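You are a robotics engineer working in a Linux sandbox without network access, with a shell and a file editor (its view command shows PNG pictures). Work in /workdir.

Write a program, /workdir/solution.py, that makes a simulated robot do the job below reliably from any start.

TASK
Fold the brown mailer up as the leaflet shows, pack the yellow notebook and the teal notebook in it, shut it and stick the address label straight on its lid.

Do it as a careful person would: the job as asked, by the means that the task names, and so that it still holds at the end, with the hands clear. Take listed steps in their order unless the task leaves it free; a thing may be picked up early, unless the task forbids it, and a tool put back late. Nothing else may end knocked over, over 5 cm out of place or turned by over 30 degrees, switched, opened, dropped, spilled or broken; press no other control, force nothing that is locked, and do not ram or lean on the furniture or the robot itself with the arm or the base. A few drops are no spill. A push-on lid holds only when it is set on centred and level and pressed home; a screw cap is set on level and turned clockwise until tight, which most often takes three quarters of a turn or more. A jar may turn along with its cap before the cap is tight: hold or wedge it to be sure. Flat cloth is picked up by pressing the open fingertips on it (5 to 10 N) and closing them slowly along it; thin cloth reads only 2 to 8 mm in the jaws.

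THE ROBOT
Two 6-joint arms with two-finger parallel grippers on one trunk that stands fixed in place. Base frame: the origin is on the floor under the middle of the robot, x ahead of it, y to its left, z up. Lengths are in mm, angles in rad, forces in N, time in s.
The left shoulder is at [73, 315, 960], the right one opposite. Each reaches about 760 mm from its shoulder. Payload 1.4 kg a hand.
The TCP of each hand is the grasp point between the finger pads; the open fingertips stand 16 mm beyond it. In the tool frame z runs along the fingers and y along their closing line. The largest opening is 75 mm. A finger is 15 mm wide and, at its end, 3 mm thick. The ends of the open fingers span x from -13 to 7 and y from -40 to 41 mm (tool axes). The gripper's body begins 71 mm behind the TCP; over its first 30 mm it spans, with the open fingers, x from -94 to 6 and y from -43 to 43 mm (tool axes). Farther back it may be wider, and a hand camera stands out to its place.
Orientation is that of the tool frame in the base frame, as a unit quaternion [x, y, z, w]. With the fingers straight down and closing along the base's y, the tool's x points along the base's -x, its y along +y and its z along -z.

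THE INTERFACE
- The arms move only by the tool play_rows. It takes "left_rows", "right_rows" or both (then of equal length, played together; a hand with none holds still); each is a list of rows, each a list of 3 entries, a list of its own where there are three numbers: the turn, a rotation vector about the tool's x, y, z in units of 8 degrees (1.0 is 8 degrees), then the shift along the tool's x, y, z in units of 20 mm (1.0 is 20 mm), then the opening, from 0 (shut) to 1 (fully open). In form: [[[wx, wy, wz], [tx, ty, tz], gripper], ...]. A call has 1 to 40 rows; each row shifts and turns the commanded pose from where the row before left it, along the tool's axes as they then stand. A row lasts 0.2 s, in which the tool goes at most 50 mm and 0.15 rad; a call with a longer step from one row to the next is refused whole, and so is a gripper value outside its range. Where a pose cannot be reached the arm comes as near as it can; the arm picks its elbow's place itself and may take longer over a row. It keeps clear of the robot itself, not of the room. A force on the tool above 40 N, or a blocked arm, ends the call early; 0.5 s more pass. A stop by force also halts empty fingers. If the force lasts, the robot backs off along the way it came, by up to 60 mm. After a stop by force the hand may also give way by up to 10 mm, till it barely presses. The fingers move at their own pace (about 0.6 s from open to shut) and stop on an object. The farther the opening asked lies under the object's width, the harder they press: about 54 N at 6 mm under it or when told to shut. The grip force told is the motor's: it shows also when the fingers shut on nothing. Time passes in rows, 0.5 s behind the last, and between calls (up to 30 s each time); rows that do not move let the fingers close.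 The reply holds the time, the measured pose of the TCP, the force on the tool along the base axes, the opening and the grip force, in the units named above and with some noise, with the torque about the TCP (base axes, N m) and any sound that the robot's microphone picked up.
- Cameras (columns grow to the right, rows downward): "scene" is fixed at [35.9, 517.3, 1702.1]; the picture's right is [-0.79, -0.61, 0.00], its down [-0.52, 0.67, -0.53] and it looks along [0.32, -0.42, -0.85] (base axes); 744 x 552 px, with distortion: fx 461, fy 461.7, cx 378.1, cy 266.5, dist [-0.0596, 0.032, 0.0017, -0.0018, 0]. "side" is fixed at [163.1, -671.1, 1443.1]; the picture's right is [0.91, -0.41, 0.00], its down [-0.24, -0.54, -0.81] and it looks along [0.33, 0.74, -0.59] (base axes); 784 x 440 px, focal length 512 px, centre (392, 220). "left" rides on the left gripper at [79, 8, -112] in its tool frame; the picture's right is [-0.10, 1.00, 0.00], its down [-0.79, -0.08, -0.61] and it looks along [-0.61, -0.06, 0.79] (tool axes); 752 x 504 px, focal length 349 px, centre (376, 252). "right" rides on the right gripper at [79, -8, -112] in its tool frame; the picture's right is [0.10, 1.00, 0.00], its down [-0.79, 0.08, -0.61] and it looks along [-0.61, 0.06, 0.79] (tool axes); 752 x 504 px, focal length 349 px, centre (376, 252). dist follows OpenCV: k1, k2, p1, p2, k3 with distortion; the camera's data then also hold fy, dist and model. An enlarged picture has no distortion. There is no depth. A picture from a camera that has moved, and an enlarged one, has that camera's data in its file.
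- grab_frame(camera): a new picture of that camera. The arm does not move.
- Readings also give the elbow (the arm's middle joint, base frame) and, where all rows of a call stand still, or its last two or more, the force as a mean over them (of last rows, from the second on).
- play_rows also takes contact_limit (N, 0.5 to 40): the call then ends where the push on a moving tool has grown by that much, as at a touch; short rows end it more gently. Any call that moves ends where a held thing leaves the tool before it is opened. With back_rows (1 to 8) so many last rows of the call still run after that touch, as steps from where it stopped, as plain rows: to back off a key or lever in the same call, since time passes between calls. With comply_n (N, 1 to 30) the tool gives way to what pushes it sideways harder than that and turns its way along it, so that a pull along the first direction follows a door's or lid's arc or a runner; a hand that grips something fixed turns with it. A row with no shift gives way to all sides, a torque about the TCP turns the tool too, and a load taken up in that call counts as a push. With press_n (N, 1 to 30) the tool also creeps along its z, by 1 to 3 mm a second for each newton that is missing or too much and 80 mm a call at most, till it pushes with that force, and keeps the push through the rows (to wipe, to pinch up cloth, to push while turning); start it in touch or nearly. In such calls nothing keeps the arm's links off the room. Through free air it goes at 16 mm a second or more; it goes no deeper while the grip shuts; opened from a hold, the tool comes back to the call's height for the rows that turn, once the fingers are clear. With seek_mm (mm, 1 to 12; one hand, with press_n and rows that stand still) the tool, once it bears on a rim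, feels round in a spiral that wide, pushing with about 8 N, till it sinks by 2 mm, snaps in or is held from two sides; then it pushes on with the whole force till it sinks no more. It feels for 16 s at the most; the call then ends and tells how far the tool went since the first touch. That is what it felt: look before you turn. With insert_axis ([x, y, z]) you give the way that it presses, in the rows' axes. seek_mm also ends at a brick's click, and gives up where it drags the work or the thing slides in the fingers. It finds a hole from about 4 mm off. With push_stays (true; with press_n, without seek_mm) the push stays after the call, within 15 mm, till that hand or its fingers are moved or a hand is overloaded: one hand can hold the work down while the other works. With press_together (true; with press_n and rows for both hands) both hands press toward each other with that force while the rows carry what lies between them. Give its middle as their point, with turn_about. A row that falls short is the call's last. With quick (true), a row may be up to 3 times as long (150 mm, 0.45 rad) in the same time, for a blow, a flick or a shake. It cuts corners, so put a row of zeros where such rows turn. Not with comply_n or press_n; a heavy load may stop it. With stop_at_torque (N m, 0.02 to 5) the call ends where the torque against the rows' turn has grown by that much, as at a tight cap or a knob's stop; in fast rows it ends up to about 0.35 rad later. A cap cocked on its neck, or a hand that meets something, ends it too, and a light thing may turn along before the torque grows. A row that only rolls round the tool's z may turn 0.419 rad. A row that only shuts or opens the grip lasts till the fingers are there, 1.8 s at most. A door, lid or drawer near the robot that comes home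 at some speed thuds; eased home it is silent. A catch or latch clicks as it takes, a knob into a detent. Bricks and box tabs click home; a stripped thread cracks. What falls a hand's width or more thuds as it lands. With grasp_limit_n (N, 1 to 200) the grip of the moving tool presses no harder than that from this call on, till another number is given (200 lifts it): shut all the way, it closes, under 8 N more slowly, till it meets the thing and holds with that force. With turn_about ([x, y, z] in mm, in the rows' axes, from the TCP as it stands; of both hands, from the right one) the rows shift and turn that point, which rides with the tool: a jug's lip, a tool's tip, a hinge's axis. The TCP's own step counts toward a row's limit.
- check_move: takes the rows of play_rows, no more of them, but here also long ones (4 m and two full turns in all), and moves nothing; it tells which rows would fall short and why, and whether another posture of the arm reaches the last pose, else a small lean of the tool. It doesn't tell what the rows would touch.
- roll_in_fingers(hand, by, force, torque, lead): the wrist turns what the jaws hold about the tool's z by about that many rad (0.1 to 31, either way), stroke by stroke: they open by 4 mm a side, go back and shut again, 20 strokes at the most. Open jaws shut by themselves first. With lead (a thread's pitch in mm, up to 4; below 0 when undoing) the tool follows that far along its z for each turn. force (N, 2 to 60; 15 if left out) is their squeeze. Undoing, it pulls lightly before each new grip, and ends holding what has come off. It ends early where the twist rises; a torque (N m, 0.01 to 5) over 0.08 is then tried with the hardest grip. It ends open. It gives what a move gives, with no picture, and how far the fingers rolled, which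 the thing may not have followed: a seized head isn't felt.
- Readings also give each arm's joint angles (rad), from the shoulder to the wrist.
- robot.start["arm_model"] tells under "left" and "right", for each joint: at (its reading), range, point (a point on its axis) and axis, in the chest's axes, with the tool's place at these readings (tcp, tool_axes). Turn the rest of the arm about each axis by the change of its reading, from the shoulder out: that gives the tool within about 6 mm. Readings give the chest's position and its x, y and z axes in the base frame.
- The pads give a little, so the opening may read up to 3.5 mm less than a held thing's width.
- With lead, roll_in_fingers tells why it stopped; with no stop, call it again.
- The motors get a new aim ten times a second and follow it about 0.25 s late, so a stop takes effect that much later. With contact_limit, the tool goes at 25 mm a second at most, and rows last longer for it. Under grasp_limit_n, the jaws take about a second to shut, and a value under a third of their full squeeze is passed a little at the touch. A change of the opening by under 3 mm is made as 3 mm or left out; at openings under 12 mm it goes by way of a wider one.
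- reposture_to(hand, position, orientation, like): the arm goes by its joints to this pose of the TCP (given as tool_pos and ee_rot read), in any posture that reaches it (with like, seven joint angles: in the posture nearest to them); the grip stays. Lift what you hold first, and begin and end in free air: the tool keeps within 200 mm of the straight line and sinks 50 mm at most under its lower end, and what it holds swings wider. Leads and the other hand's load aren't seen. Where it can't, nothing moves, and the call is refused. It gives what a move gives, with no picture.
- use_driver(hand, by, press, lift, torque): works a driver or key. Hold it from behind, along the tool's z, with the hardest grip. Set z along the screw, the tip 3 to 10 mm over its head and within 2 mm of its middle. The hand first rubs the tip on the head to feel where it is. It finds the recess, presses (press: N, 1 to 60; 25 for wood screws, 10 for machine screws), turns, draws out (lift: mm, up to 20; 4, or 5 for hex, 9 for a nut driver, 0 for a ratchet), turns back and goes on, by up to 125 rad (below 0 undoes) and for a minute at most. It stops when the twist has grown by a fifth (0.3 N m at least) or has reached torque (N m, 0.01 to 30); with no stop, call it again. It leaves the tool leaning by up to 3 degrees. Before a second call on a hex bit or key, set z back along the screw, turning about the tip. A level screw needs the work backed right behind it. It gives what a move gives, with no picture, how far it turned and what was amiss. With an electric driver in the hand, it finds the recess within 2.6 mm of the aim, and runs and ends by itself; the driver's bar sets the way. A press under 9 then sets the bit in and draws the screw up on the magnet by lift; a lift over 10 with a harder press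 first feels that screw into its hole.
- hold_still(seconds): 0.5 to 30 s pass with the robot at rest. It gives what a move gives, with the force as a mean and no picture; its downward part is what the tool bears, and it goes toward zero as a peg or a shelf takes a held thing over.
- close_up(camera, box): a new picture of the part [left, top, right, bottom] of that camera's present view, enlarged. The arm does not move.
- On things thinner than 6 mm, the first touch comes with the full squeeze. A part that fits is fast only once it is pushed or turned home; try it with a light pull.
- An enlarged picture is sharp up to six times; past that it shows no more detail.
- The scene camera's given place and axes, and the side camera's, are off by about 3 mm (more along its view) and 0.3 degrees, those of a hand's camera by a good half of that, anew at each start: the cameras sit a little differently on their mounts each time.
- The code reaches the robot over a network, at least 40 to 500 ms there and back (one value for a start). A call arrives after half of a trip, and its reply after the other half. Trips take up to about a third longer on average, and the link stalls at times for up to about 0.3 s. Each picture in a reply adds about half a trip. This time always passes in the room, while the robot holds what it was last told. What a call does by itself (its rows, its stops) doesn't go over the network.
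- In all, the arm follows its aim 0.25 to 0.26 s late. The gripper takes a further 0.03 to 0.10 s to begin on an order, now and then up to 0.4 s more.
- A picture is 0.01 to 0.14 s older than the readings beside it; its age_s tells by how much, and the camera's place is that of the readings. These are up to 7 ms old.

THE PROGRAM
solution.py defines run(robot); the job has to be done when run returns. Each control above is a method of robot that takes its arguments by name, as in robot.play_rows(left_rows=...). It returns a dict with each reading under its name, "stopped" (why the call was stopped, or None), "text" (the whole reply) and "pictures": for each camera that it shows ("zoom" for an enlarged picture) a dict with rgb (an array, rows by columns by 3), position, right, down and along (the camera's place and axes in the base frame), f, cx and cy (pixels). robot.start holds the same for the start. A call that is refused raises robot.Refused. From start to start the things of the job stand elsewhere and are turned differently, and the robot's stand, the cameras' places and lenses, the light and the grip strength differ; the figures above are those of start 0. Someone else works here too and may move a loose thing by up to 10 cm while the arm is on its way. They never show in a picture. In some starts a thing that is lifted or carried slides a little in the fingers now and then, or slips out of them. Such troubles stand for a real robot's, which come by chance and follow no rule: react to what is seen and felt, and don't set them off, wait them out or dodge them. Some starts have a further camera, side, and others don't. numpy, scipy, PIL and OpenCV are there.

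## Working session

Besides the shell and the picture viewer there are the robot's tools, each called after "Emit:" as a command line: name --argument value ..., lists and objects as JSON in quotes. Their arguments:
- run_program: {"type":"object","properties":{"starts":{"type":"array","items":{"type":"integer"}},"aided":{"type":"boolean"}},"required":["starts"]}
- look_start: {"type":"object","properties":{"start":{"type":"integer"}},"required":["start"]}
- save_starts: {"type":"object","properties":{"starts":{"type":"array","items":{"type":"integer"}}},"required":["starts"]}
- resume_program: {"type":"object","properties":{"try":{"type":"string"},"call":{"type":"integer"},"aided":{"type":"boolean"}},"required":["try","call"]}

Start 0 reads:
t: 0.0
left_tool_pos: [200.7, 525.4, 975.1]
left_ee_rot: [-0.001, 1.0, 0.005, -0.002]
left_wrist_force: [0.5, -0.3, 0.1]
left_torque: [0.03, 0.02, 0.01]
left_gripper_width: 75.0
left_grasp_force: 0.0
left_joint angles: [-0.88, 0.068, 0.0, 1.775, 1.293, 1.58, -0.878]
left_elbow: [84.0, 329.0, 1223.2]
right_tool_pos: [269.0, -26.1, 975.2]
right_ee_rot: [-0.003, 1.0, -0.006, -0.007]
right_wrist_force: [-0.1, -0.9, 0.4]
right_torque: [0.02, -0.01, -0.03]
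right_gripper_width: 75.0
right_grasp_force: 0.0
right_joint angles: [0.826, 0.41, 0.0, 1.349, 1.4, 1.569, 0.82]
right_elbow: [145.0, -208.0, 1202.1]
chest position: [0.2, -0.0, 959.9]
chest axes: [[1.0, 0.0, 0.0], [0.0, 1.0, 0.0], [0.0, 0.0, 1.0]]
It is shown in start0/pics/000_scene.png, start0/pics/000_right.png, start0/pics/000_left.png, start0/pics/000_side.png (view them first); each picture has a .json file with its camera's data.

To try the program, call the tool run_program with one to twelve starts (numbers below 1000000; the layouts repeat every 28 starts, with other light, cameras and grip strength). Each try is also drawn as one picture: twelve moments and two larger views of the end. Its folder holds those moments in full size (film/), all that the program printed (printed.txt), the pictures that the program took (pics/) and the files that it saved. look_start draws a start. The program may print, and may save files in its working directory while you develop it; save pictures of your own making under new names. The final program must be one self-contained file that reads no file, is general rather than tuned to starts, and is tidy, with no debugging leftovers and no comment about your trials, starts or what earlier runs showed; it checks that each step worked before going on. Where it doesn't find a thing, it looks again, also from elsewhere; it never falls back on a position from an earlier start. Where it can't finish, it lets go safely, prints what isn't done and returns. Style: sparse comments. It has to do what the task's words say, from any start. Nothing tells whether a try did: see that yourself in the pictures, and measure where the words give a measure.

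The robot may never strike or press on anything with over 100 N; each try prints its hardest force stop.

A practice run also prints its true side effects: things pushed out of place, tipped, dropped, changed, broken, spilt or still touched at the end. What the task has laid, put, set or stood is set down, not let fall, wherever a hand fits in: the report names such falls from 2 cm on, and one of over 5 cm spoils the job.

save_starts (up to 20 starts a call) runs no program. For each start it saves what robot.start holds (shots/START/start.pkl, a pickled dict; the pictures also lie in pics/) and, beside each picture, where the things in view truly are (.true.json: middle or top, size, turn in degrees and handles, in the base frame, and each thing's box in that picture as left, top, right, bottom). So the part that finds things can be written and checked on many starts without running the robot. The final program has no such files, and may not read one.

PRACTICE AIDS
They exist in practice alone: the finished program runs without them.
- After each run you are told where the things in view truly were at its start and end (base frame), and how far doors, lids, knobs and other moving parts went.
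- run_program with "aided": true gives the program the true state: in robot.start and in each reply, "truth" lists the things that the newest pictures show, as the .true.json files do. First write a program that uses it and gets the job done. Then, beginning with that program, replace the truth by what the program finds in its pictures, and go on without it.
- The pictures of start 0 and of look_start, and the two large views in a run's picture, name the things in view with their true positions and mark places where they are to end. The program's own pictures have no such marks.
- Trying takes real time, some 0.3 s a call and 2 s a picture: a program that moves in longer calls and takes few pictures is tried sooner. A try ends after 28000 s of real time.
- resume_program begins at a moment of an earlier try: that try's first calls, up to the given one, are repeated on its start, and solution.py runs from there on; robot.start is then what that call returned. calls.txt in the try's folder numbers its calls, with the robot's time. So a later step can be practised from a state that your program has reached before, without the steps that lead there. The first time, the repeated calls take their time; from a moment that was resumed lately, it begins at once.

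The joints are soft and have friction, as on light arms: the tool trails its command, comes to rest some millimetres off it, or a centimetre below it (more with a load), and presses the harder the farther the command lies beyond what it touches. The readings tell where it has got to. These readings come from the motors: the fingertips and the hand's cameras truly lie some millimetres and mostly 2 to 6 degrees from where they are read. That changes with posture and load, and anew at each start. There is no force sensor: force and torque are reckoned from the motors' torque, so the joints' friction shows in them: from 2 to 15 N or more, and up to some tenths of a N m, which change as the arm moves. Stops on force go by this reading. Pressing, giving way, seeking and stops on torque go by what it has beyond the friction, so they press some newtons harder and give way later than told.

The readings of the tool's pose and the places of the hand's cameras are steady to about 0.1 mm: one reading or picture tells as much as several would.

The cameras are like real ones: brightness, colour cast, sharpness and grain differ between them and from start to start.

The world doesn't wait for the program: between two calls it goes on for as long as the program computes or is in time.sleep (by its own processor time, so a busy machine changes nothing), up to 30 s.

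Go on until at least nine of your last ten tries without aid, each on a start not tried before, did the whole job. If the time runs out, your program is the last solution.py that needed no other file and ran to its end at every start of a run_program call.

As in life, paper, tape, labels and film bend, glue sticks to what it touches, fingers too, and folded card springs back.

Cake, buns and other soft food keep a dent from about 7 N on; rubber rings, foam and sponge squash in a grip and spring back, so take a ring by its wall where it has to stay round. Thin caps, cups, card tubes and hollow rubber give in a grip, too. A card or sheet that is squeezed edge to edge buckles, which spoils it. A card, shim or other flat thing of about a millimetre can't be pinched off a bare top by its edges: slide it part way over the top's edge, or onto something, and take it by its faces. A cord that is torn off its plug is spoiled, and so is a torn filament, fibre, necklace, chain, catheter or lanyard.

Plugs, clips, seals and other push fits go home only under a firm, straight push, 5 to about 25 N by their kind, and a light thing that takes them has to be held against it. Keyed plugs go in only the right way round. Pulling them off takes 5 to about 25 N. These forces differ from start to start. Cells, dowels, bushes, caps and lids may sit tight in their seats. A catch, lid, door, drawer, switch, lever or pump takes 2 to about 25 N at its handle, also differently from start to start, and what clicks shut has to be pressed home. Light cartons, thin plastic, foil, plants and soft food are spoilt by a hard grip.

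```bash
cd /workdir; ls -laR . | head -50; cat start0/pics/*.json; nproc; free -g; python3 -c "import numpy, scipy, cv2, sys; print(sys.version, numpy.__version__, scipy.__version__, cv2.__version__)"
```

```text
.:
total 16
drwxr-xr-x  4 agent agent 4096 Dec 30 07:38 .
drwxr-xr-x 22 root  root  4096 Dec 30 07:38 ..
drwxr-xr-x  2 agent agent 4096 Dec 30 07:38 pics
drwxr-xr-x  3 agent agent 4096 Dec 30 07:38 start0

./pics:
total 8
drwxr-xr-x 2 agent agent 4096 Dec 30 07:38 .
drwxr-xr-x 4 agent agent 4096 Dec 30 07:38 ..

./start0:
total 12
drwxr-xr-x 3 agent agent 4096 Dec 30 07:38 .
drwxr-xr-x 4 agent agent 4096 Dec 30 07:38 ..
drwxr-xr-x 2 agent agent 4096 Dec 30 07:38 pics

./start0/pics:
total 2100
drwxr-xr-x 2 agent agent   4096 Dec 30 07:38 .
drwxr-xr-x 3 agent agent   4096 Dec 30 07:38 ..
-rw-r--r-- 1 agent agent    197 Jan  1  1970 000_left.json
-rw-r--r-- 1 agent agent 447059 Jan  1  1970 000_left.png
-rw-r--r-- 1 agent agent    196 Jan  1  1970 000_right.json
-rw-r--r-- 1 agent agent 598709 Jan  1  1970 000_right.png
-rw-r--r-- 1 agent agent    274 Jan  1  1970 000_scene.json
-rw-r--r-- 1 agent agent 562438 Jan  1  1970 000_scene.png
-rw-r--r-- 1 agent agent    197 Jan  1  1970 000_side.json
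-rw-r--r-- 1 agent agent 507540 Jan  1  1970 000_side.png
{"position": [122.3, 531.3, 1088.4], "right": [0.0961, 0.9954, 0.0098], "down": [0.7888, -0.0821, 0.6092], "along": [0.6071, -0.0508, -0.7931], "f": 348.9, "cx": 376.0, "cy": 252.0, "age_s": 0.039}{"position": [192.3, -33.9, 1088.4], "right": [-0.1023, 0.9947, -0.0102], "down": [0.7944, 0.0878, 0.601], "along": [0.5987, 0.0533, -0.7992], "f": 348.9, "cx": 376.0, "cy": 252.0, "age_s": 0.039}{"position": [35.9, 517.3, 1702.1], "right": [-0.7905, -0.6125, 0.0], "down": [-0.5196, 0.6705, -0.5296], "along": [0.3244, -0.4187, -0.8482], "f": 461.0, "cx": 378.1, "cy": 266.5, "fy": 461.7, "dist": [-0.0596, 0.032, 0.0017, -0.0018, 0], "model": "radial", "age_s": 0.025}{"position": [163.1, -671.1, 1443.1], "right": [0.9125, -0.4091, 0.0], "down": [-0.2419, -0.5395, -0.8065], "along": [0.3299, 0.7359, -0.5912], "f": 511.5, "cx": 392.0, "cy": 220.0, "age_s": 0.044}2
               total        used        free      shared  buff/cache   available
Mem:               3           0           3           0           0           3
Swap:              0           0           0
3.13.15 (main, Aug  5 2026, 12:25:43) [GCC 15.3.0] 2.3.5 1.16.1 4.12.0
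```

View /workdir/start0/pics/000_scene.png

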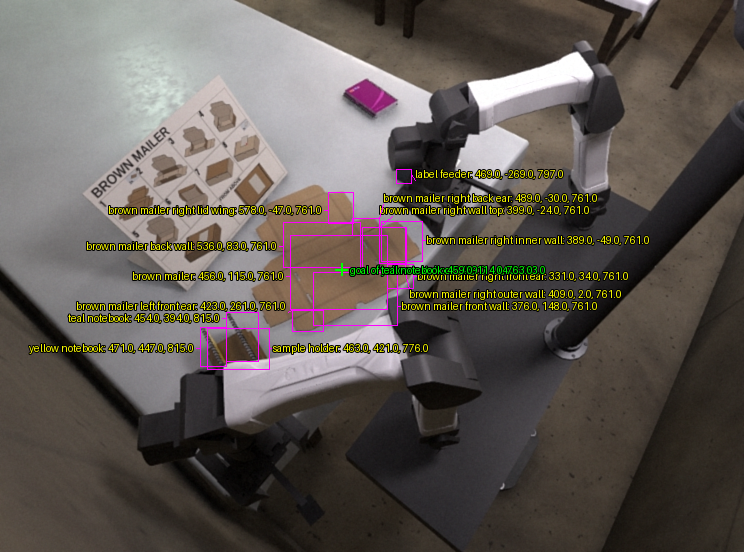

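View /workdir/start0/pics/000_side.png

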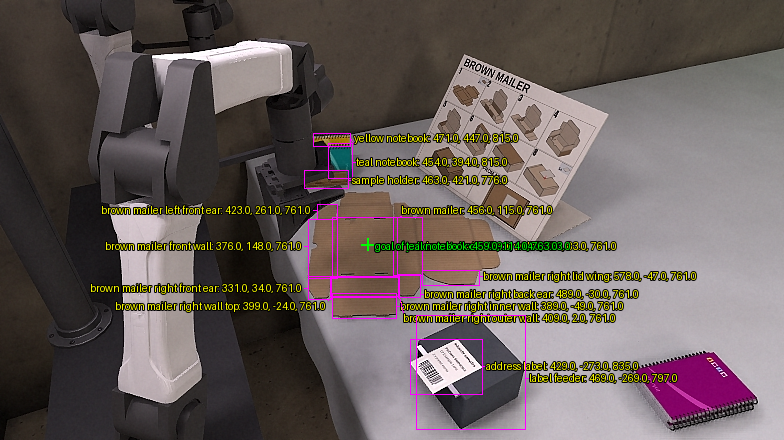

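View /workdir/start0/pics/000_left.png

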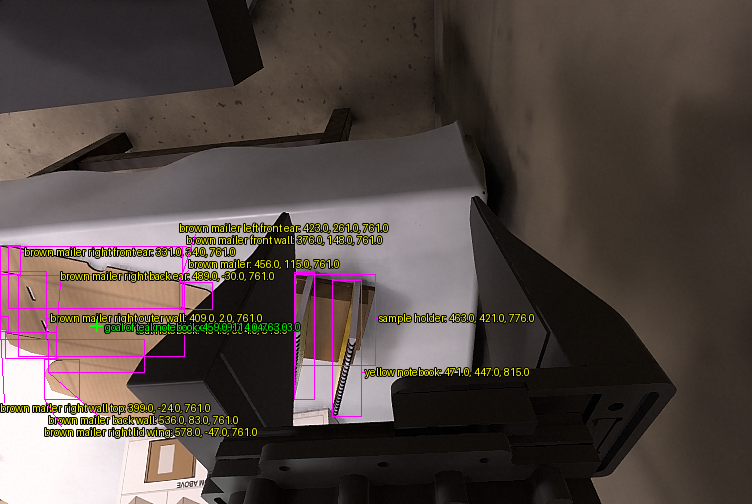

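View /workdir/start0/pics/000_right.png

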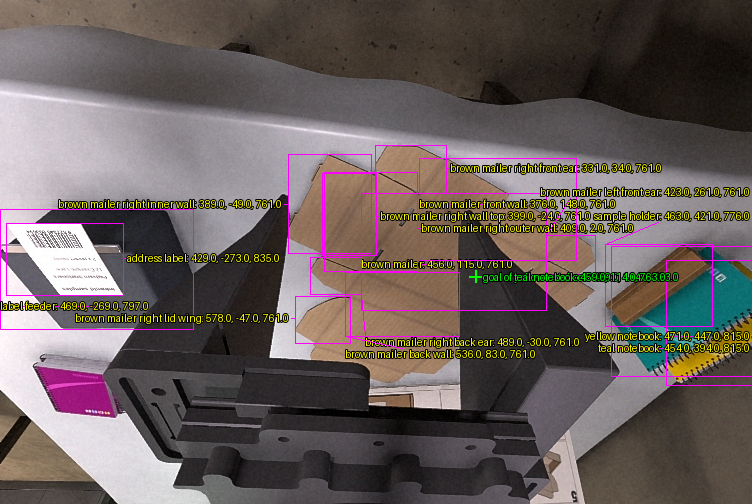

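Emit:
save_starts --starts '[0,1,2,3,4,5,6,7,8,9,10,11,12,13,14,15,16,17,18,19]'

```text
shots/0: start.pkl, pics/000_scene.true.json, pics/000_right.true.json, pics/000_left.true.json, pics/000_side.true.json
shots/1: start.pkl, pics/000_scene.true.json, pics/000_right.true.json, pics/000_left.true.json, pics/000_side.true.json
shots/2: start.pkl, pics/000_scene.true.json, pics/000_right.true.json, pics/000_left.true.json, pics/000_side.true.json
shots/3: start.pkl, pics/000_scene.true.json, pics/000_right.true.json, pics/000_left.true.json, pics/000_side.true.json
shots/4: start.pkl, pics/000_scene.true.json, pics/000_right.true.json, pics/000_left.true.json, pics/000_side.true.json
shots/5: start.pkl, pics/000_scene.true.json, pics/000_right.true.json, pics/000_left.true.json, pics/000_side.true.json
shots/6: start.pkl, pics/000_scene.true.json, pics/000_right.true.json, pics/000_left.true.json, pics/000_side.true.json
shots/7: start.pkl, pics/000_scene.true.json, pics/000_right.true.json, pics/000_left.true.json, pics/000_side.true.json
shots/8: start.pkl, pics/000_scene.true.json, pics/000_right.true.json, pics/000_left.true.json, pics/000_side.true.json
shots/9: start.pkl, pics/000_scene.true.json, pics/000_right.true.json, pics/000_left.true.json, pics/000_side.true.json
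shots/10: start.pkl, pics/000_scene.true.json, pics/000_right.true.json, pics/000_left.true.json, pics/000_side.true.json
shots/11: start.pkl, pics/000_scene.true.json, pics/000_right.true.json, pics/000_left.true.json, pics/000_side.true.json
shots/12: start.pkl, pics/000_scene.true.json, pics/000_right.true.json, pics/000_left.true.json, pics/000_side.true.json
shots/13: start.pkl, pics/000_scene.true.json, pics/000_right.true.json, pics/000_left.true.json, pics/000_side.true.json
shots/14: start.pkl, pics/000_scene.true.json, pics/000_right.true.json, pics/000_left.true.json, pics/000_side.true.json
shots/15: start.pkl, pics/000_scene.true.json, pics/000_right.true.json, pics/000_left.true.json, pics/000_side.true.json
shots/16: start.pkl, pics/000_scene.true.json, pics/000_right.true.json, pics/000_left.true.json, pics/000_side.true.json
shots/17: start.pkl, pics/000_scene.true.json, pics/000_right.true.json, pics/000_left.true.json, pics/000_side.true.json
shots/18: start.pkl, pics/000_scene.true.json, pics/000_right.true.json, pics/000_left.true.json, pics/000_side.true.json
shots/19: start.pkl, pics/000_scene.true.json, pics/000_right.true.json, pics/000_left.true.json, pics/000_side.true.json
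```

```bash
cd /workdir; ls -R shots | head -40; cat shots/0/pics/*scene.true.json 2>/dev/null | head -300
```

```text
shots:
0
1
10
11
12
13
14
15
16
17
18
19
2
3
4
5
6
7
8
9

shots/0:
pics
start.pkl

shots/0/pics:
000_left.json
000_left.png
000_left.true.json
000_right.json
000_right.png
000_right.true.json
000_scene.json
000_scene.png
000_scene.true.json
000_side.json
000_side.png
000_side.true.json

{"time_s": 0.0, "things": [{"name": "brown mailer", "centre": [456.0, 115.0, 761.0], "size": [196.0, 125.0, 3.0], "yaw": -112.0, "tilt": 0, "foot_top_z": [760.0, 763.0], "box": [290, 235, 387, 309]}, {"name": "yellow notebook", "centre": [471.0, 447.0, 815.0], "size": [94.0, 146.0, 7.0], "yaw": 0.0, "tilt": 90, "foot_top_z": [768.0, 862.0], "box": [200, 327, 226, 366]}, {"name": "brown mailer inside", "top": [459.0, 114.0, 763.0], "size": [152.0, 98.0], "yaw": -112.0}, {"name": "teal notebook", "centre": [454.0, 394.0, 815.0], "size": [94.0, 146.0, 7.0], "yaw": 0.0, "tilt": 90, "foot_top_z": [768.0, 862.0], "box": [226, 312, 258, 361]}, {"name": "address label", "centre": [429.0, -273.0, 835.0], "size": [60.0, 85.0, 0.0], "yaw": -84.0, "tilt": 0, "foot_top_z": [834.0, 836.0]}, {"name": "brown mailer right front ear", "centre": [331.0, 34.0, 761.0], "handles": [[326.0, 11.0, 761.0]], "moves": "turns", "axis": [-0.93, 0.38, 0.0], "pivot": [339.0, 60.0, 761.0], "now": -0.0, "shut_open": [90.0, 0.0], "box": [387, 264, 413, 288]}, {"name": "brown mailer right inner wall", "centre": [389.0, -49.0, 761.0], "handles": [[383.0, -63.0, 761.0]], "moves": "turns", "axis": [-0.93, 0.38, 0.0], "pivot": [398.0, -27.0, 761.0], "now": 0.0, "shut_open": [90.0, 0.0], "box": [381, 221, 422, 261]}, {"name": "brown mailer right wall top", "centre": [399.0, -24.0, 761.0], "moves": "turns", "axis":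 [-0.93, 0.38, 0.0], "pivot": [401.0, -20.0, 761.0], "now": 0.0, "shut_open": [90.0, 0.0], "box": [379, 227, 406, 263]}, {"name": "brown mailer right outer wall", "centre": [409.0, 2.0, 761.0], "moves": "turns", "axis": [-0.93, 0.38, 0.0], "pivot": [419.0, 24.0, 761.0], "now": 0.0, "shut_open": [90.0, 0.0], "box": [362, 227, 405, 272]}, {"name": "brown mailer front wall", "centre": [376.0, 148.0, 761.0], "moves": "turns", "axis": [0.38, 0.93, 0.0], "pivot": [398.0, 139.0, 761.0], "now": 0.0, "shut_open": [90.0, 0.0], "box": [313, 272, 397, 325]}, {"name": "brown mailer right back ear", "centre": [489.0, -30.0, 761.0], "handles": [[476.0, -50.0, 761.0]], "moves": "turns", "axis": [-0.93, 0.38, 0.0], "pivot": [501.0, -6.0, 761.0], "now": 0.0, "shut_open": [90.0, 0.0], "box": [352, 218, 379, 235]}, {"name": "sample holder", "centre": [463.0, 421.0, 776.0], "size": [104.0, 120.0, 33.0], "yaw": -107.0, "tilt": 0, "foot_top_z": [760.0, 793.0], "box": [207, 328, 269, 369]}, {"name": "brown mailer back wall", "centre": [536.0, 83.0, 761.0], "moves": "turns", "axis": [-0.38, -0.93, 0.0], "pivot": [514.0, 92.0, 761.0], "now": -0.0, "shut_open": [90.0, 0.0], "box": [283, 222, 360, 267]}, {"name": "label feeder", "centre": [469.0, -269.0, 797.0], "size": [120.0, 118.0, 75.0], "yaw": -84.0, "tilt": 0, "foot_top_z": [760.0, 835.0], "box": [396, 169, 411, 183]}, {"name": "brown mailer right lid wing", "centre": [578.0, -47.0, 761.0], "handles": [[586.0, -65.0, 761.0]], "moves": "turns", "axis": [-0.93, 0.38, 0.0], "pivot": [580.0, -29.0, 761.0], "now": 0.0, "shut_open": [90.0, 0.0], "box": [328, 192, 353, 223]}, {"name": "brown mailer left front ear", "centre": [423.0, 261.0, 761.0], "handles": [[435.0, 280.0, 761.0]], "moves": "turns", "axis": [0.93, -0.38, 0.0], "pivot": [410.0, 236.0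, 761.0], "now": -0.0, "shut_open": [90.0, 0.0], "box": [292, 310, 323, 331]}]}
```

```bash
cd /workdir; python3 -c "
import pickle, json,glob
s=pickle.load(open('shots/0/start.pkl','rb'))
for k,v in s.items():
    if k=='pictures':
        for c,p in v.items(): print(c,{a:(b if a!='rgb' else b.shape) for a,b in p.items()})
    else: print(k,':',v)
for n in range(20):
    th={}
    for f in glob.glob(f'shots/{n}/pics/*.true.json'):
        for t in json.load(open(f))['things']: th[t['name']]=t
    print('---',n, len(glob.glob(f'shots/{n}/pics/*.png')))
    for k,t in th.items():
        if 'moves' not in t: print('  ',k,t.get('centre',t.get('top')),t.get('size'),t.get('yaw'),t.get('tilt'),t.get('foot_top_z'))
"
```

```text
stopped : None
text : t: 0.0
left_tool_pos: [200.7, 525.4, 975.1]
left_ee_rot: [-0.001, 1.0, 0.005, -0.002]
left_wrist_force: [0.5, -0.3, 0.1]
left_torque: [0.03, 0.02, 0.01]
left_gripper_width: 75.0
left_grasp_force: 0.0
left_joint angles: [-0.88, 0.068, 0.0, 1.775, 1.293, 1.58, -0.878]
left_elbow: [84.0, 329.0, 1223.2]
right_tool_pos: [269.0, -26.1, 975.2]
right_ee_rot: [-0.003, 1.0, -0.006, -0.007]
right_wrist_force: [-0.1, -0.9, 0.4]
right_torque: [0.02, -0.01, -0.03]
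right_gripper_width: 75.0
right_grasp_force: 0.0
right_joint angles: [0.826, 0.41, 0.0, 1.349, 1.4, 1.569, 0.82]
right_elbow: [145.0, -208.0, 1202.1]
chest position: [0.2, -0.0, 959.9]
chest axes: [[1.0, 0.0, 0.0], [0.0, 1.0, 0.0], [0.0, 0.0, 1.0]]
t : 0.0
left_tool_pos : [200.7, 525.4, 975.1]
left_ee_rot : [-0.001, 1.0, 0.005, -0.002]
left_wrist_force : [0.5, -0.3, 0.1]
left_torque : [0.03, 0.02, 0.01]
left_gripper_width : 75.0
left_grasp_force : 0.0
left_joint angles : [-0.88, 0.068, 0.0, 1.775, 1.293, 1.58, -0.878]
left_elbow : [84.0, 329.0, 1223.2]
right_tool_pos : [269.0, -26.1, 975.2]
right_ee_rot : [-0.003, 1.0, -0.006, -0.007]
right_wrist_force : [-0.1, -0.9, 0.4]
right_torque : [0.02, -0.01, -0.03]
right_gripper_width : 75.0
right_grasp_force : 0.0
right_joint angles : [0.826, 0.41, 0.0, 1.349, 1.4, 1.569, 0.82]
right_elbow : [145.0, -208.0, 1202.1]
chest position : [0.2, -0.0, 959.9]
chest axes : [[1.0, 0.0, 0.0], [0.0, 1.0, 0.0], [0.0, 0.0, 1.0]]
scene {'position': array([  35.9,  517.3, 1702.1]), 'right': array([-0.7905, -0.6125,  0.    ]), 'down': array([-0.5196,  0.6705, -0.5296]), 'along': array([ 0.3244, -0.4187, -0.8482]), 'f': 461.0, 'cx': 378.1, 'cy': 266.5, 'fy': 461.7, 'dist': array([-0.0596,  0.032 ,  0.0017, -0.0018,  0.    ]), 'model': 'radial', 'age_s': 0.025, 'rgb': (552, 744, 3)}
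right {'position': array([ 192.3,  -33.9, 1088.4]), 'right': array([-0.1023,  0.9947, -0.0102]), 'down': array([0.7944, 0.0878, 0.601 ]), 'along': array([ 0.5987,  0.0533, -0.7992]), 'f': 348.9, 'cx': 376.0, 'cy': 252.0, 'age_s': 0.039, 'rgb': (504, 752, 3)}
left {'position': array([ 122.3,  531.3, 1088.4]), 'right': array([0.0961, 0.9954, 0.0098]), 'down': array([ 0.7888, -0.0821,  0.6092]), 'along': array([ 0.6071, -0.0508, -0.7931]), 'f': 348.9, 'cx': 376.0, 'cy': 252.0, 'age_s': 0.039, 'rgb': (504, 752, 3)}
side {'position': array([ 163.1, -671.1, 1443.1]), 'right': array([ 0.9125, -0.4091,  0.    ]), 'down': array([-0.2419, -0.5395, -0.8065]), 'along': array([ 0.3299,  0.7359, -0.5912]), 'f': 511.5, 'cx': 392.0, 'cy': 220.0, 'age_s': 0.044, 'rgb': (440, 784, 3)}
arm_model : {'left': {'at': [-0.87965, 0.06842, 0.0, 1.77465, 1.29294, 1.57935, -0.8779], 'range': [[-2.58309, 3.01942], [-1.53589, 2.05949], [0.0, 0.0], [0.03491, 3.05433], [-1.53589, 1.53589], [0.03491, 3.10669], [-2.05949, 2.05949]], 'point': [[60.0, 300.0, -40.9], [72.8, 315.4, 0.0], [72.8, 315.4, 0.0], [84.3, 329.3, 263.4], [245.0, 523.6, 255.3], [270.4, 554.3, 181.5], [245.1, 524.3, 146.0]], 'axis': [[0.0, 0.0, -1.0], [-0.7706, 0.6374, 0.0], [0.0, 0.0, 0.0], [-0.7706, 0.6374, 0.0], [-0.7706, 0.6374, 0.0], [0.6374, 0.7706, 0.0056], [0.003, -0.0097, 0.9999]], 'slides': [False, False, False, False, False, False, False], 'tcp': [200.7, 525.4, 15.1], 'tool_axes': [[-1.0, -0.0018, 0.003], [-0.0018, 1.0, 0.0097], [-0.003, 0.0097, -0.9999]]}, 'right': {'at': [0.82502, 0.41033, 0.0, 1.34966, 1.39923, 1.56923, 0.81978], 'range': [[-2.58309, 3.01942], [-1.53589, 2.05949], [0.0, 0.0], [0.03491, 3.05433], [-1.53589, 1.53589], [0.03491, 3.10669], [-2.05949, 2.05949]], 'point': [[60.0, -300.0, -40.9], [73.6, -285.3,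 0.0], [73.6, -285.3, 0.0], [145.0, -207.9, 242.1], [315.9, -22.9, 254.9], [341.9, 5.2, 180.2], [314.6, -24.3, 145.6]], 'axis': [[0.0, 0.0, 1.0], [-0.7346, 0.6785, 0.0], [0.0, 0.0, 0.0], [-0.7346, 0.6785, 0.0], [-0.7346, 0.6785, 0.0], [-0.6784, -0.7345, 0.0178], [-0.0132, -0.012, -0.9998]], 'slides': [False, False, False, False, False, False, False], 'tcp': [268.9, -26.1, 15.2], 'tool_axes': [[-0.9999, -0.0052, 0.0133], [-0.0054, 0.9999, -0.012], [-0.0132, -0.012, -0.9998]]}}
--- 0 4
   brown mailer [456.0, 115.0, 761.0] [196.0, 125.0, 3.0] -112.0 0 [760.0, 763.0]
   yellow notebook [471.0, 447.0, 815.0] [94.0, 146.0, 7.0] 0.0 90 [768.0, 862.0]
   brown mailer inside [459.0, 114.0, 763.0] [152.0, 98.0] -112.0 None None
   teal notebook [454.0, 394.0, 815.0] [94.0, 146.0, 7.0] 0.0 90 [768.0, 862.0]
   address label [429.0, -273.0, 835.0] [60.0, 85.0, 0.0] -84.0 0 [834.0, 836.0]
   sample holder [463.0, 421.0, 776.0] [104.0, 120.0, 33.0] -107.0 0 [760.0, 793.0]
   label feeder [469.0, -269.0, 797.0] [120.0, 118.0, 75.0] -84.0 0 [760.0, 835.0]
--- 1 4
   brown mailer [531.0, -132.0, 761.0] [196.0, 125.0, 3.0] 33.0 0 [760.0, 763.0]
   yellow notebook [559.0, 272.0, 815.0] [94.0, 146.0, 7.0] 180.0 90 [768.0, 862.0]
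   brown mailer inside [528.0, -129.0, 763.0] [152.0, 98.0] 33.0 None None
   teal notebook [555.0, 216.0, 815.0] [94.0, 146.0, 7.0] 180.0 90 [768.0, 862.0]
   address label [431.0, -350.0, 835.0] [60.0, 85.0, 0.0] -124.0 0 [834.0, 836.0]
   label feeder [464.0, -372.0, 797.0] [120.0, 118.0, 75.0] -124.0 0 [760.0, 835.0]
--- 2 4
   brown mailer [470.0, 18.0, 761.0] [196.0, 125.0, 3.0] 169.0 0 [760.0, 763.0]
   yellow notebook [559.0, 251.0, 815.0] [94.0, 146.0, 7.0] 0.0 90 [768.0, 862.0]
   brown mailer inside [470.0, 14.0, 763.0] [152.0, 98.0] 169.0 None None
   teal notebook [550.0, 196.0, 815.0] [94.0, 146.0, 7.0] 0.0 90 [768.0, 862.0]
   address label [411.0, -460.0, 835.0] [60.0, 85.0, 0.0] -84.0 0 [834.0, 836.0]
   sample holder [554.0, 224.0, 776.0] [104.0, 120.0, 33.0] -99.0 0 [760.0, 793.0]
--- 3 4
   brown mailer [410.0, 1.0, 761.0] [196.0, 125.0, 3.0] -128.0 0 [760.0, 763.0]
   yellow notebook [380.0, 295.0, 815.0] [94.0, 146.0, 7.0] 0.0 90 [768.0, 862.0]
   brown mailer inside [413.0, -2.0, 763.0] [152.0, 98.0] -128.0 None None
   teal notebook [385.0, 239.0, 815.0] [94.0, 146.0, 7.0] 0.0 90 [768.0, 862.0]
   address label [408.0, -492.0, 835.0] [60.0, 85.0, 0.0] -54.0 0 [834.0, 836.0]
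   sample holder [383.0, 267.0, 776.0] [104.0, 120.0, 33.0] -85.0 0 [760.0, 793.0]
--- 4 4
   brown mailer [400.0, 63.0, 761.0] [196.0, 125.0, 3.0] 138.0 0 [760.0, 763.0]
   yellow notebook [472.0, 312.0, 815.0] [94.0, 146.0, 7.0] 0.0 90 [768.0, 862.0]
   brown mailer inside [398.0, 60.0, 763.0] [152.0, 98.0] 138.0 None None
   teal notebook [486.0, 258.0, 815.0] [94.0, 146.0, 7.0] 0.0 90 [768.0, 862.0]
   address label [308.0, -336.0, 835.0] [60.0, 85.0, 0.0] -109.0 0 [834.0, 836.0]
   sample holder [479.0, 285.0, 776.0] [104.0, 120.0, 33.0] -76.0 0 [760.0, 793.0]
--- 5 4
   brown mailer [493.0, -44.0, 761.0] [196.0, 125.0, 3.0] 16.0 0 [760.0, 763.0]
   yellow notebook [459.0, 349.0, 815.0] [94.0, 146.0, 7.0] 0.0 90 [768.0, 862.0]
   brown mailer inside [492.0, -40.0, 763.0] [152.0, 98.0] 16.0 None None
   teal notebook [489.0, 302.0, 815.0] [94.0, 146.0, 7.0] 0.0 90 [768.0, 862.0]
   address label [493.0, -323.0, 835.0] [60.0, 85.0, 0.0] -75.0 0 [834.0, 836.0]
   sample holder [474.0, 326.0, 776.0] [104.0, 120.0, 33.0] -58.0 0 [760.0, 793.0]
--- 6 4
   brown mailer [353.0, 106.0, 761.0] [196.0, 125.0, 3.0] -68.0 0 [760.0, 763.0]
   yellow notebook [351.0, 426.0, 815.0] [94.0, 146.0, 7.0] 0.0 90 [768.0, 862.0]
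   brown mailer inside [357.0, 107.0, 763.0] [152.0, 98.0] -68.0 None None
   teal notebook [318.0, 380.0, 815.0] [94.0, 146.0, 7.0] 0.0 90 [768.0, 862.0]
   address label [470.0, -310.0, 835.0] [60.0, 85.0, 0.0] -94.0 0 [834.0, 836.0]
   sample holder [335.0, 403.0, 776.0] [104.0, 120.0, 33.0] -125.0 0 [760.0, 793.0]
--- 7 4
   brown mailer [475.0, 90.0, 761.0] [196.0, 125.0, 3.0] -51.0 0 [760.0, 763.0]
   yellow notebook [433.0, 361.0, 815.0] [94.0, 146.0, 7.0] 0.0 90 [768.0, 862.0]
   brown mailer inside [478.0, 92.0, 763.0] [152.0, 98.0] -51.0 None None
   teal notebook [414.0, 308.0, 815.0] [94.0, 146.0, 7.0] 0.0 90 [768.0, 862.0]
   address label [362.0, -301.0, 835.0] [60.0, 85.0, 0.0] -87.0 0 [834.0, 836.0]
   sample holder [423.0, 334.0, 776.0] [104.0, 120.0, 33.0] -110.0 0 [760.0, 793.0]
   label feeder [403.0, -299.0, 797.0] [120.0, 118.0, 75.0] -87.0 0 [760.0, 835.0]
--- 8 4
   brown mailer [419.0, 160.0, 761.0] [196.0, 125.0, 3.0] -77.0 0 [760.0, 763.0]
   yellow notebook [644.0, 431.0, 815.0] [94.0, 146.0, 7.0] 0.0 90 [768.0, 862.0]
   brown mailer inside [423.0, 161.0, 763.0] [152.0, 98.0] -77.0 None None
   teal notebook [625.0, 378.0, 815.0] [94.0, 146.0, 7.0] 0.0 90 [768.0, 862.0]
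   address label [530.0, -225.0, 835.0] [60.0, 85.0, 0.0] -101.0 0 [834.0, 836.0]
--- 9 4
   brown mailer [427.0, 75.0, 761.0] [196.0, 125.0, 3.0] -117.0 0 [760.0, 763.0]
   yellow notebook [500.0, 472.0, 815.0] [94.0, 146.0, 7.0] 180.0 90 [768.0, 862.0]
   brown mailer inside [431.0, 73.0, 763.0] [152.0, 98.0] -117.0 None None
   teal notebook [481.0, 419.0, 815.0] [94.0, 146.0, 7.0] 180.0 90 [768.0, 862.0]
   address label [403.0, -283.0, 835.0] [60.0, 85.0, 0.0] -74.0 0 [834.0, 836.0]
   label feeder [442.0, -272.0, 797.0] [120.0, 118.0, 75.0] -74.0 0 [760.0, 835.0]
   sample holder [490.0, 445.0, 776.0] [104.0, 120.0, 33.0] -110.0 0 [760.0, 793.0]
--- 10 4
   brown mailer [351.0, 180.0, 761.0] [196.0, 125.0, 3.0] -70.0 0 [760.0, 763.0]
   yellow notebook [329.0, 475.0, 815.0] [94.0, 146.0, 7.0] 180.0 90 [768.0, 862.0]
   brown mailer inside [355.0, 182.0, 763.0] [152.0, 98.0] -70.0 None None
   teal notebook [309.0, 423.0, 815.0] [94.0, 146.0, 7.0] 180.0 90 [768.0, 862.0]
   address label [291.0, -187.0, 835.0] [60.0, 85.0, 0.0] -93.0 0 [834.0, 836.0]
   sample holder [319.0, 449.0, 776.0] [104.0, 120.0, 33.0] -112.0 0 [760.0, 793.0]
--- 11 4
   brown mailer [399.0, 237.0, 761.0] [196.0, 125.0, 3.0] -177.0 0 [760.0, 763.0]
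   yellow notebook [360.0, 430.0, 815.0] [94.0, 146.0, 7.0] 0.0 90 [768.0, 862.0]
   brown mailer inside [400.0, 233.0, 763.0] [152.0, 98.0] -177.0 None None
   teal notebook [361.0, 374.0, 815.0] [94.0, 146.0, 7.0] 0.0 90 [768.0, 862.0]
   address label [438.0, -232.0, 835.0] [60.0, 85.0, 0.0] -108.0 0 [834.0, 836.0]
   sample holder [360.0, 402.0, 776.0] [104.0, 120.0, 33.0] -90.0 0 [760.0, 793.0]
--- 12 4
   brown mailer [425.0, -58.0, 761.0] [196.0, 125.0, 3.0] -9.0 0 [760.0, 763.0]
   yellow notebook [470.0, 321.0, 815.0] [94.0, 146.0, 7.0] 0.0 90 [768.0, 862.0]
   brown mailer inside [426.0, -54.0, 763.0] [152.0, 98.0] -9.0 None None
   teal notebook [471.0, 265.0, 815.0] [94.0, 146.0, 7.0] 0.0 90 [768.0, 862.0]
   address label [393.0, -377.0, 835.0] [60.0, 85.0, 0.0] -82.0 0 [834.0, 836.0]
--- 13 4
   brown mailer [544.0, -162.0, 761.0] [196.0, 125.0, 3.0] 109.0 0 [760.0, 763.0]
   yellow notebook [426.0, 253.0, 815.0] [94.0, 146.0, 7.0] 180.0 90 [768.0, 862.0]
   brown mailer inside [540.0, -163.0, 763.0] [152.0, 98.0] 109.0 None None
   teal notebook [421.0, 197.0, 815.0] [94.0, 146.0, 7.0] 180.0 90 [768.0, 862.0]
   address label [545.0, -441.0, 835.0] [60.0, 85.0, 0.0] -120.0 0 [834.0, 836.0]
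   sample holder [423.0, 225.0, 776.0] [104.0, 120.0, 33.0] -95.0 0 [760.0, 793.0]
--- 14 4
   brown mailer [481.0, 75.0, 761.0] [196.0, 125.0, 3.0] -109.0 0 [760.0, 763.0]
   yellow notebook [476.0, 398.0, 815.0] [94.0, 146.0, 7.0] 0.0 90 [768.0, 862.0]
   brown mailer inside [485.0, 74.0, 763.0] [152.0, 98.0] -109.0 None None
   teal notebook [464.0, 344.0, 815.0] [94.0, 146.0, 7.0] 0.0 90 [768.0, 862.0]
   address label [597.0, -300.0, 835.0] [60.0, 85.0, 0.0] -76.0 0 [834.0, 836.0]
   sample holder [470.0, 371.0, 776.0] [104.0, 120.0, 33.0] -102.0 0 [760.0, 793.0]
--- 15 4
   brown mailer [396.0, -33.0, 761.0] [196.0, 125.0, 3.0] -106.0 0 [760.0, 763.0]
   yellow notebook [515.0, 329.0, 815.0] [94.0, 146.0, 7.0] 0.0 90 [768.0, 862.0]
   brown mailer inside [400.0, -34.0, 763.0] [152.0, 98.0] -106.0 None None
   teal notebook [502.0, 274.0, 815.0] [94.0, 146.0, 7.0] 0.0 90 [768.0, 862.0]
   address label [568.0, -345.0, 835.0] [60.0, 85.0, 0.0] -91.0 0 [834.0, 836.0]
--- 16 4
   brown mailer [421.0, 45.0, 761.0] [196.0, 125.0, 3.0] -128.0 0 [760.0, 763.0]
   yellow notebook [394.0, 355.0, 815.0] [94.0, 146.0, 7.0] 0.0 90 [768.0, 862.0]
   brown mailer inside [424.0, 42.0, 763.0] [152.0, 98.0] -128.0 None None
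   teal notebook [388.0, 299.0, 815.0] [94.0, 146.0, 7.0] 0.0 90 [768.0, 862.0]
   address label [501.0, -273.0, 835.0] [60.0, 85.0, 0.0] -75.0 0 [834.0, 836.0]
   sample holder [391.0, 327.0, 776.0] [104.0, 120.0, 33.0] -96.0 0 [760.0, 793.0]
--- 17 4
   brown mailer [453.0, 72.0, 761.0] [196.0, 125.0, 3.0] -45.0 0 [760.0, 763.0]
   yellow notebook [536.0, 424.0, 815.0] [94.0, 146.0, 7.0] 180.0 90 [768.0, 862.0]
   brown mailer inside [456.0, 75.0, 763.0] [152.0, 98.0] -45.0 None None
   teal notebook [536.0, 368.0, 815.0] [94.0, 146.0, 7.0] 180.0 90 [768.0, 862.0]
   address label [423.0, -237.0, 835.0] [60.0, 85.0, 0.0] -68.0 0 [834.0, 836.0]
   label feeder [461.0, -221.0, 797.0] [120.0, 118.0, 75.0] -68.0 0 [760.0, 835.0]
   sample holder [536.0, 396.0, 776.0] [104.0, 120.0, 33.0] -90.0 0 [760.0, 793.0]
--- 18 4
   brown mailer [458.0, 233.0, 761.0] [196.0, 125.0, 3.0] -157.0 0 [760.0, 763.0]
   yellow notebook [471.0, 473.0, 815.0] [94.0, 146.0, 7.0] 0.0 90 [768.0, 862.0]
   brown mailer inside [460.0, 230.0, 763.0] [152.0, 98.0] -157.0 None None
   teal notebook [500.0, 425.0, 815.0] [94.0, 146.0, 7.0] 0.0 90 [768.0, 862.0]
   address label [375.0, -206.0, 835.0] [60.0, 85.0, 0.0] -108.0 0 [834.0, 836.0]
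   sample holder [485.0, 449.0, 776.0] [104.0, 120.0, 33.0] -58.0 0 [760.0, 793.0]
   label feeder [413.0, -218.0, 797.0] [120.0, 118.0, 75.0] -108.0 0 [760.0, 835.0]
--- 19 4
   brown mailer [400.0, 119.0, 761.0] [196.0, 125.0, 3.0] 163.0 0 [760.0, 763.0]
   yellow notebook [401.0, 386.0, 815.0] [94.0, 146.0, 7.0] 180.0 90 [768.0, 862.0]
   brown mailer inside [399.0, 116.0, 763.0] [152.0, 98.0] 163.0 None None
   teal notebook [405.0, 330.0, 815.0] [94.0, 146.0, 7.0] 180.0 90 [768.0, 862.0]
   address label [278.0, -277.0, 835.0] [60.0, 85.0, 0.0] -113.0 0 [834.0, 836.0]
   sample holder [403.0, 358.0, 776.0] [104.0, 120.0, 33.0] -85.0 0 [760.0, 793.0]
```

Emit:
save_starts --starts '[20,21,22,23,24,25,26,27]'

```text
shots/20: start.pkl, pics/000_scene.true.json, pics/000_right.true.json, pics/000_left.true.json, pics/000_side.true.json
shots/21: start.pkl, pics/000_scene.true.json, pics/000_right.true.json, pics/000_left.true.json, pics/000_side.true.json
shots/22: start.pkl, pics/000_scene.true.json, pics/000_right.true.json, pics/000_left.true.json, pics/000_side.true.json
shots/23: start.pkl, pics/000_scene.true.json, pics/000_right.true.json, pics/000_left.true.json, pics/000_side.true.json
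shots/24: start.pkl, pics/000_scene.true.json, pics/000_right.true.json, pics/000_left.true.json, pics/000_side.true.json
shots/25: start.pkl, pics/000_scene.true.json, pics/000_right.true.json, pics/000_left.true.json, pics/000_side.true.json
shots/26: start.pkl, pics/000_scene.true.json, pics/000_right.true.json, pics/000_left.true.json, pics/000_side.true.json
shots/27: start.pkl, pics/000_scene.true.json, pics/000_right.true.json, pics/000_left.true.json, pics/000_side.true.json
```

```bash
cd /workdir; mkdir -p v; python3 -c "
import cv2, numpy as np
for k,ns in enumerate([range(0,6),range(6,12),range(12,18),range(18,24),range(24,28)]):
  try:
    ims=[cv2.resize(cv2.imread(f'shots/{n}/pics/000_scene.png'),(660,490)) for n in ns]
    for n,i in zip(ns,ims): cv2.putText(i,str(n),(10,30),0,1,(0,255,255),2)
    while len(ims)<6: ims.append(ims[0]*0)
    cv2.imwrite(f'v/scenes{k}.jpg',np.vstack([np.hstack(ims[:3]),np.hstack(ims[3:])]))
  except Exception as e: print(e)
"
```

```text
(no output)
```

View /workdir/v/scenes0.jpg

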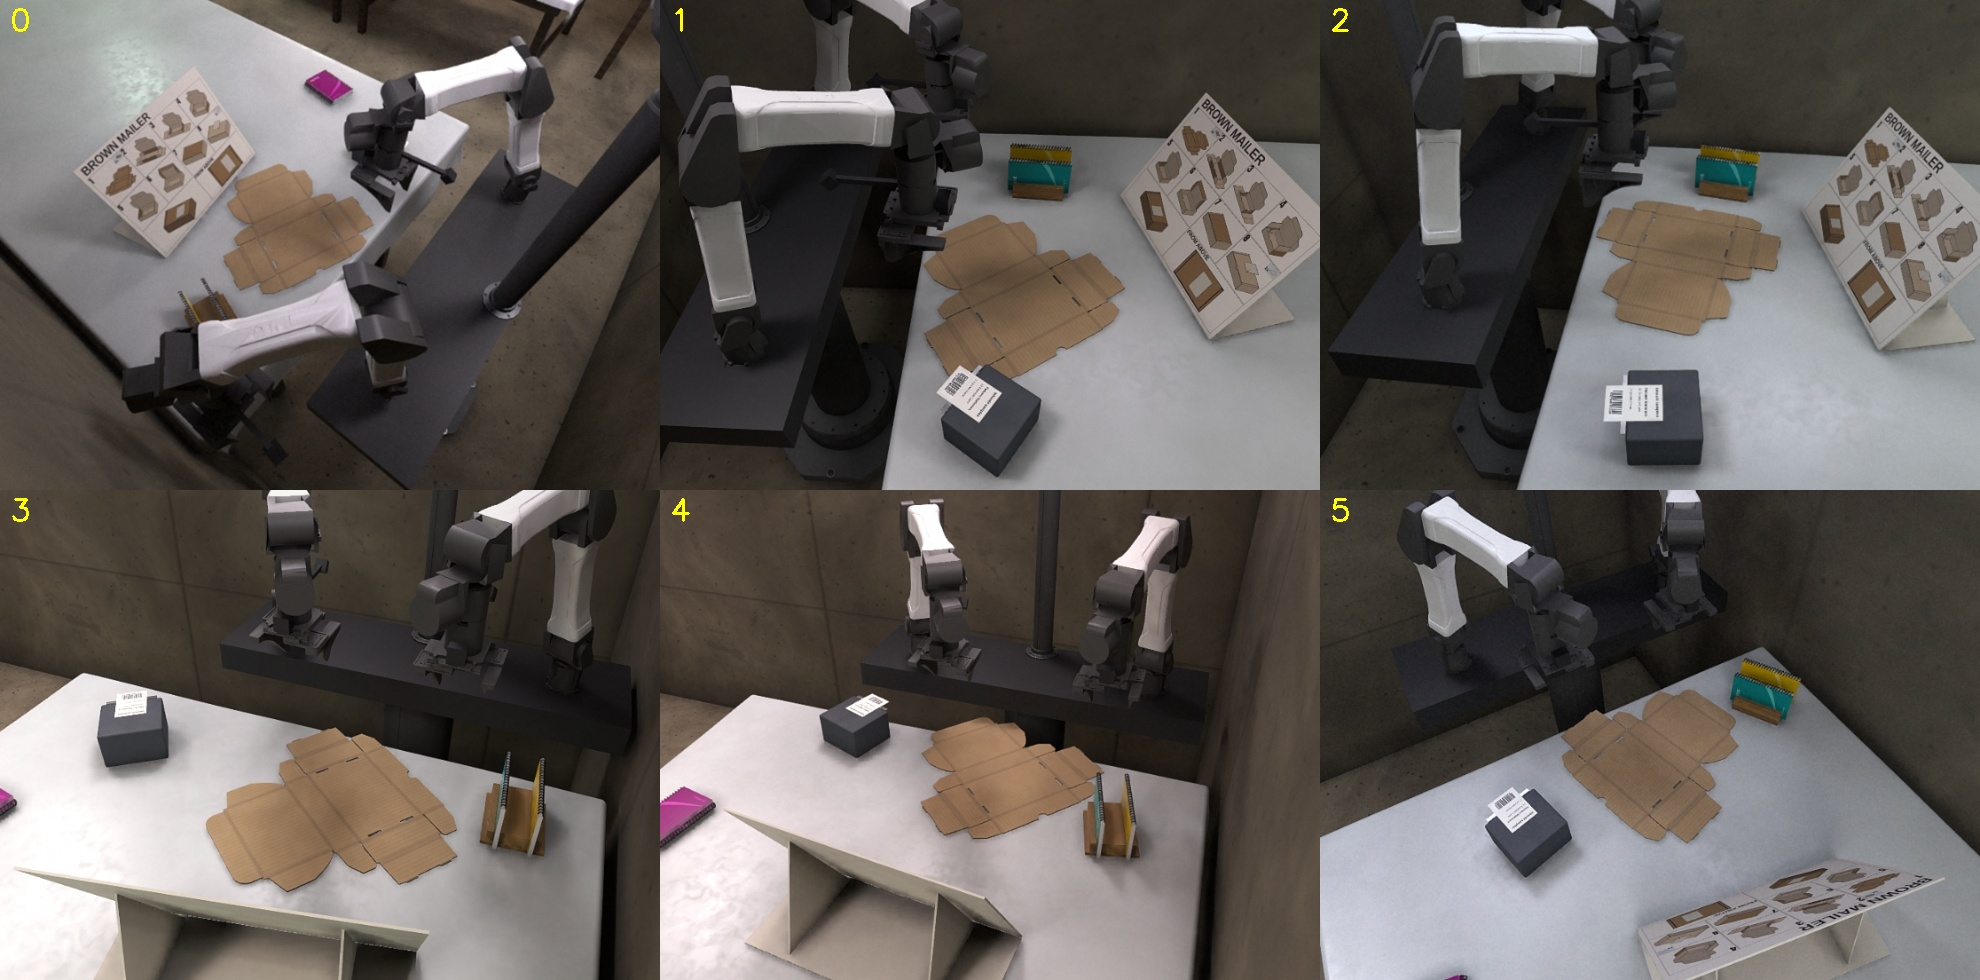

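View /workdir/v/scenes1.jpg

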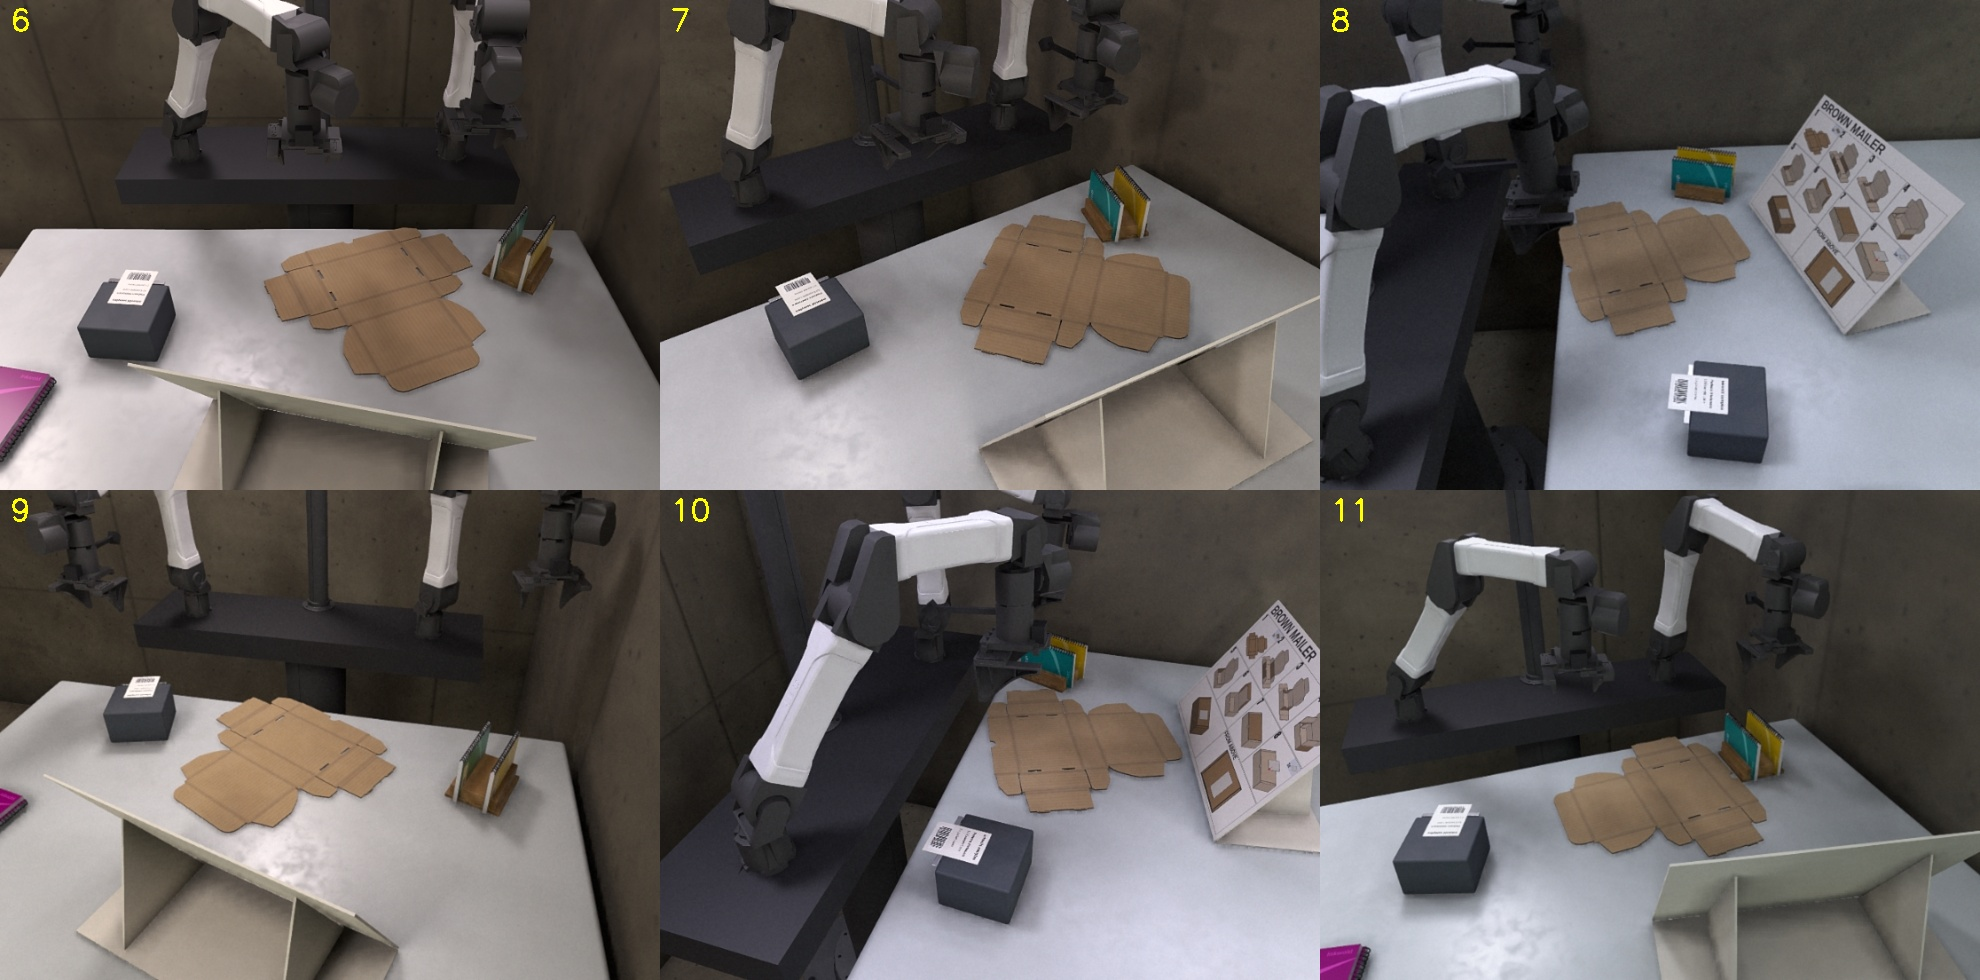

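```bash
cd /workdir; cat > solution.py <<'E'
import cv2, numpy as np
def run(robot):
    def cu(cam,box,name):
        r=robot.close_up(camera=cam,box=box)
        p=r['pictures']['zoom']
        print(name,{k:(v if k!='rgb' else v.shape) for k,v in p.items()}, r['t'] if 't' in r else None)
        print(r['text'])
    cu('scene',[80,70,295,295],'a')
    cu('side',[425,50,615,245],'b')
    cu('side',[425,50,520,145],'b')
    cu('side',[510,80,610,180],'b')
    cu('side',[425,130,530,240],'b')
    cu('side',[295,180,530,325],'b')
    cu('side',[400,310,540,435],'b')
    cu('scene',[240,175,430,340],'b')
    for t in robot.start.get('truth',[]): print(t)
E
```

```text
(no output)
```

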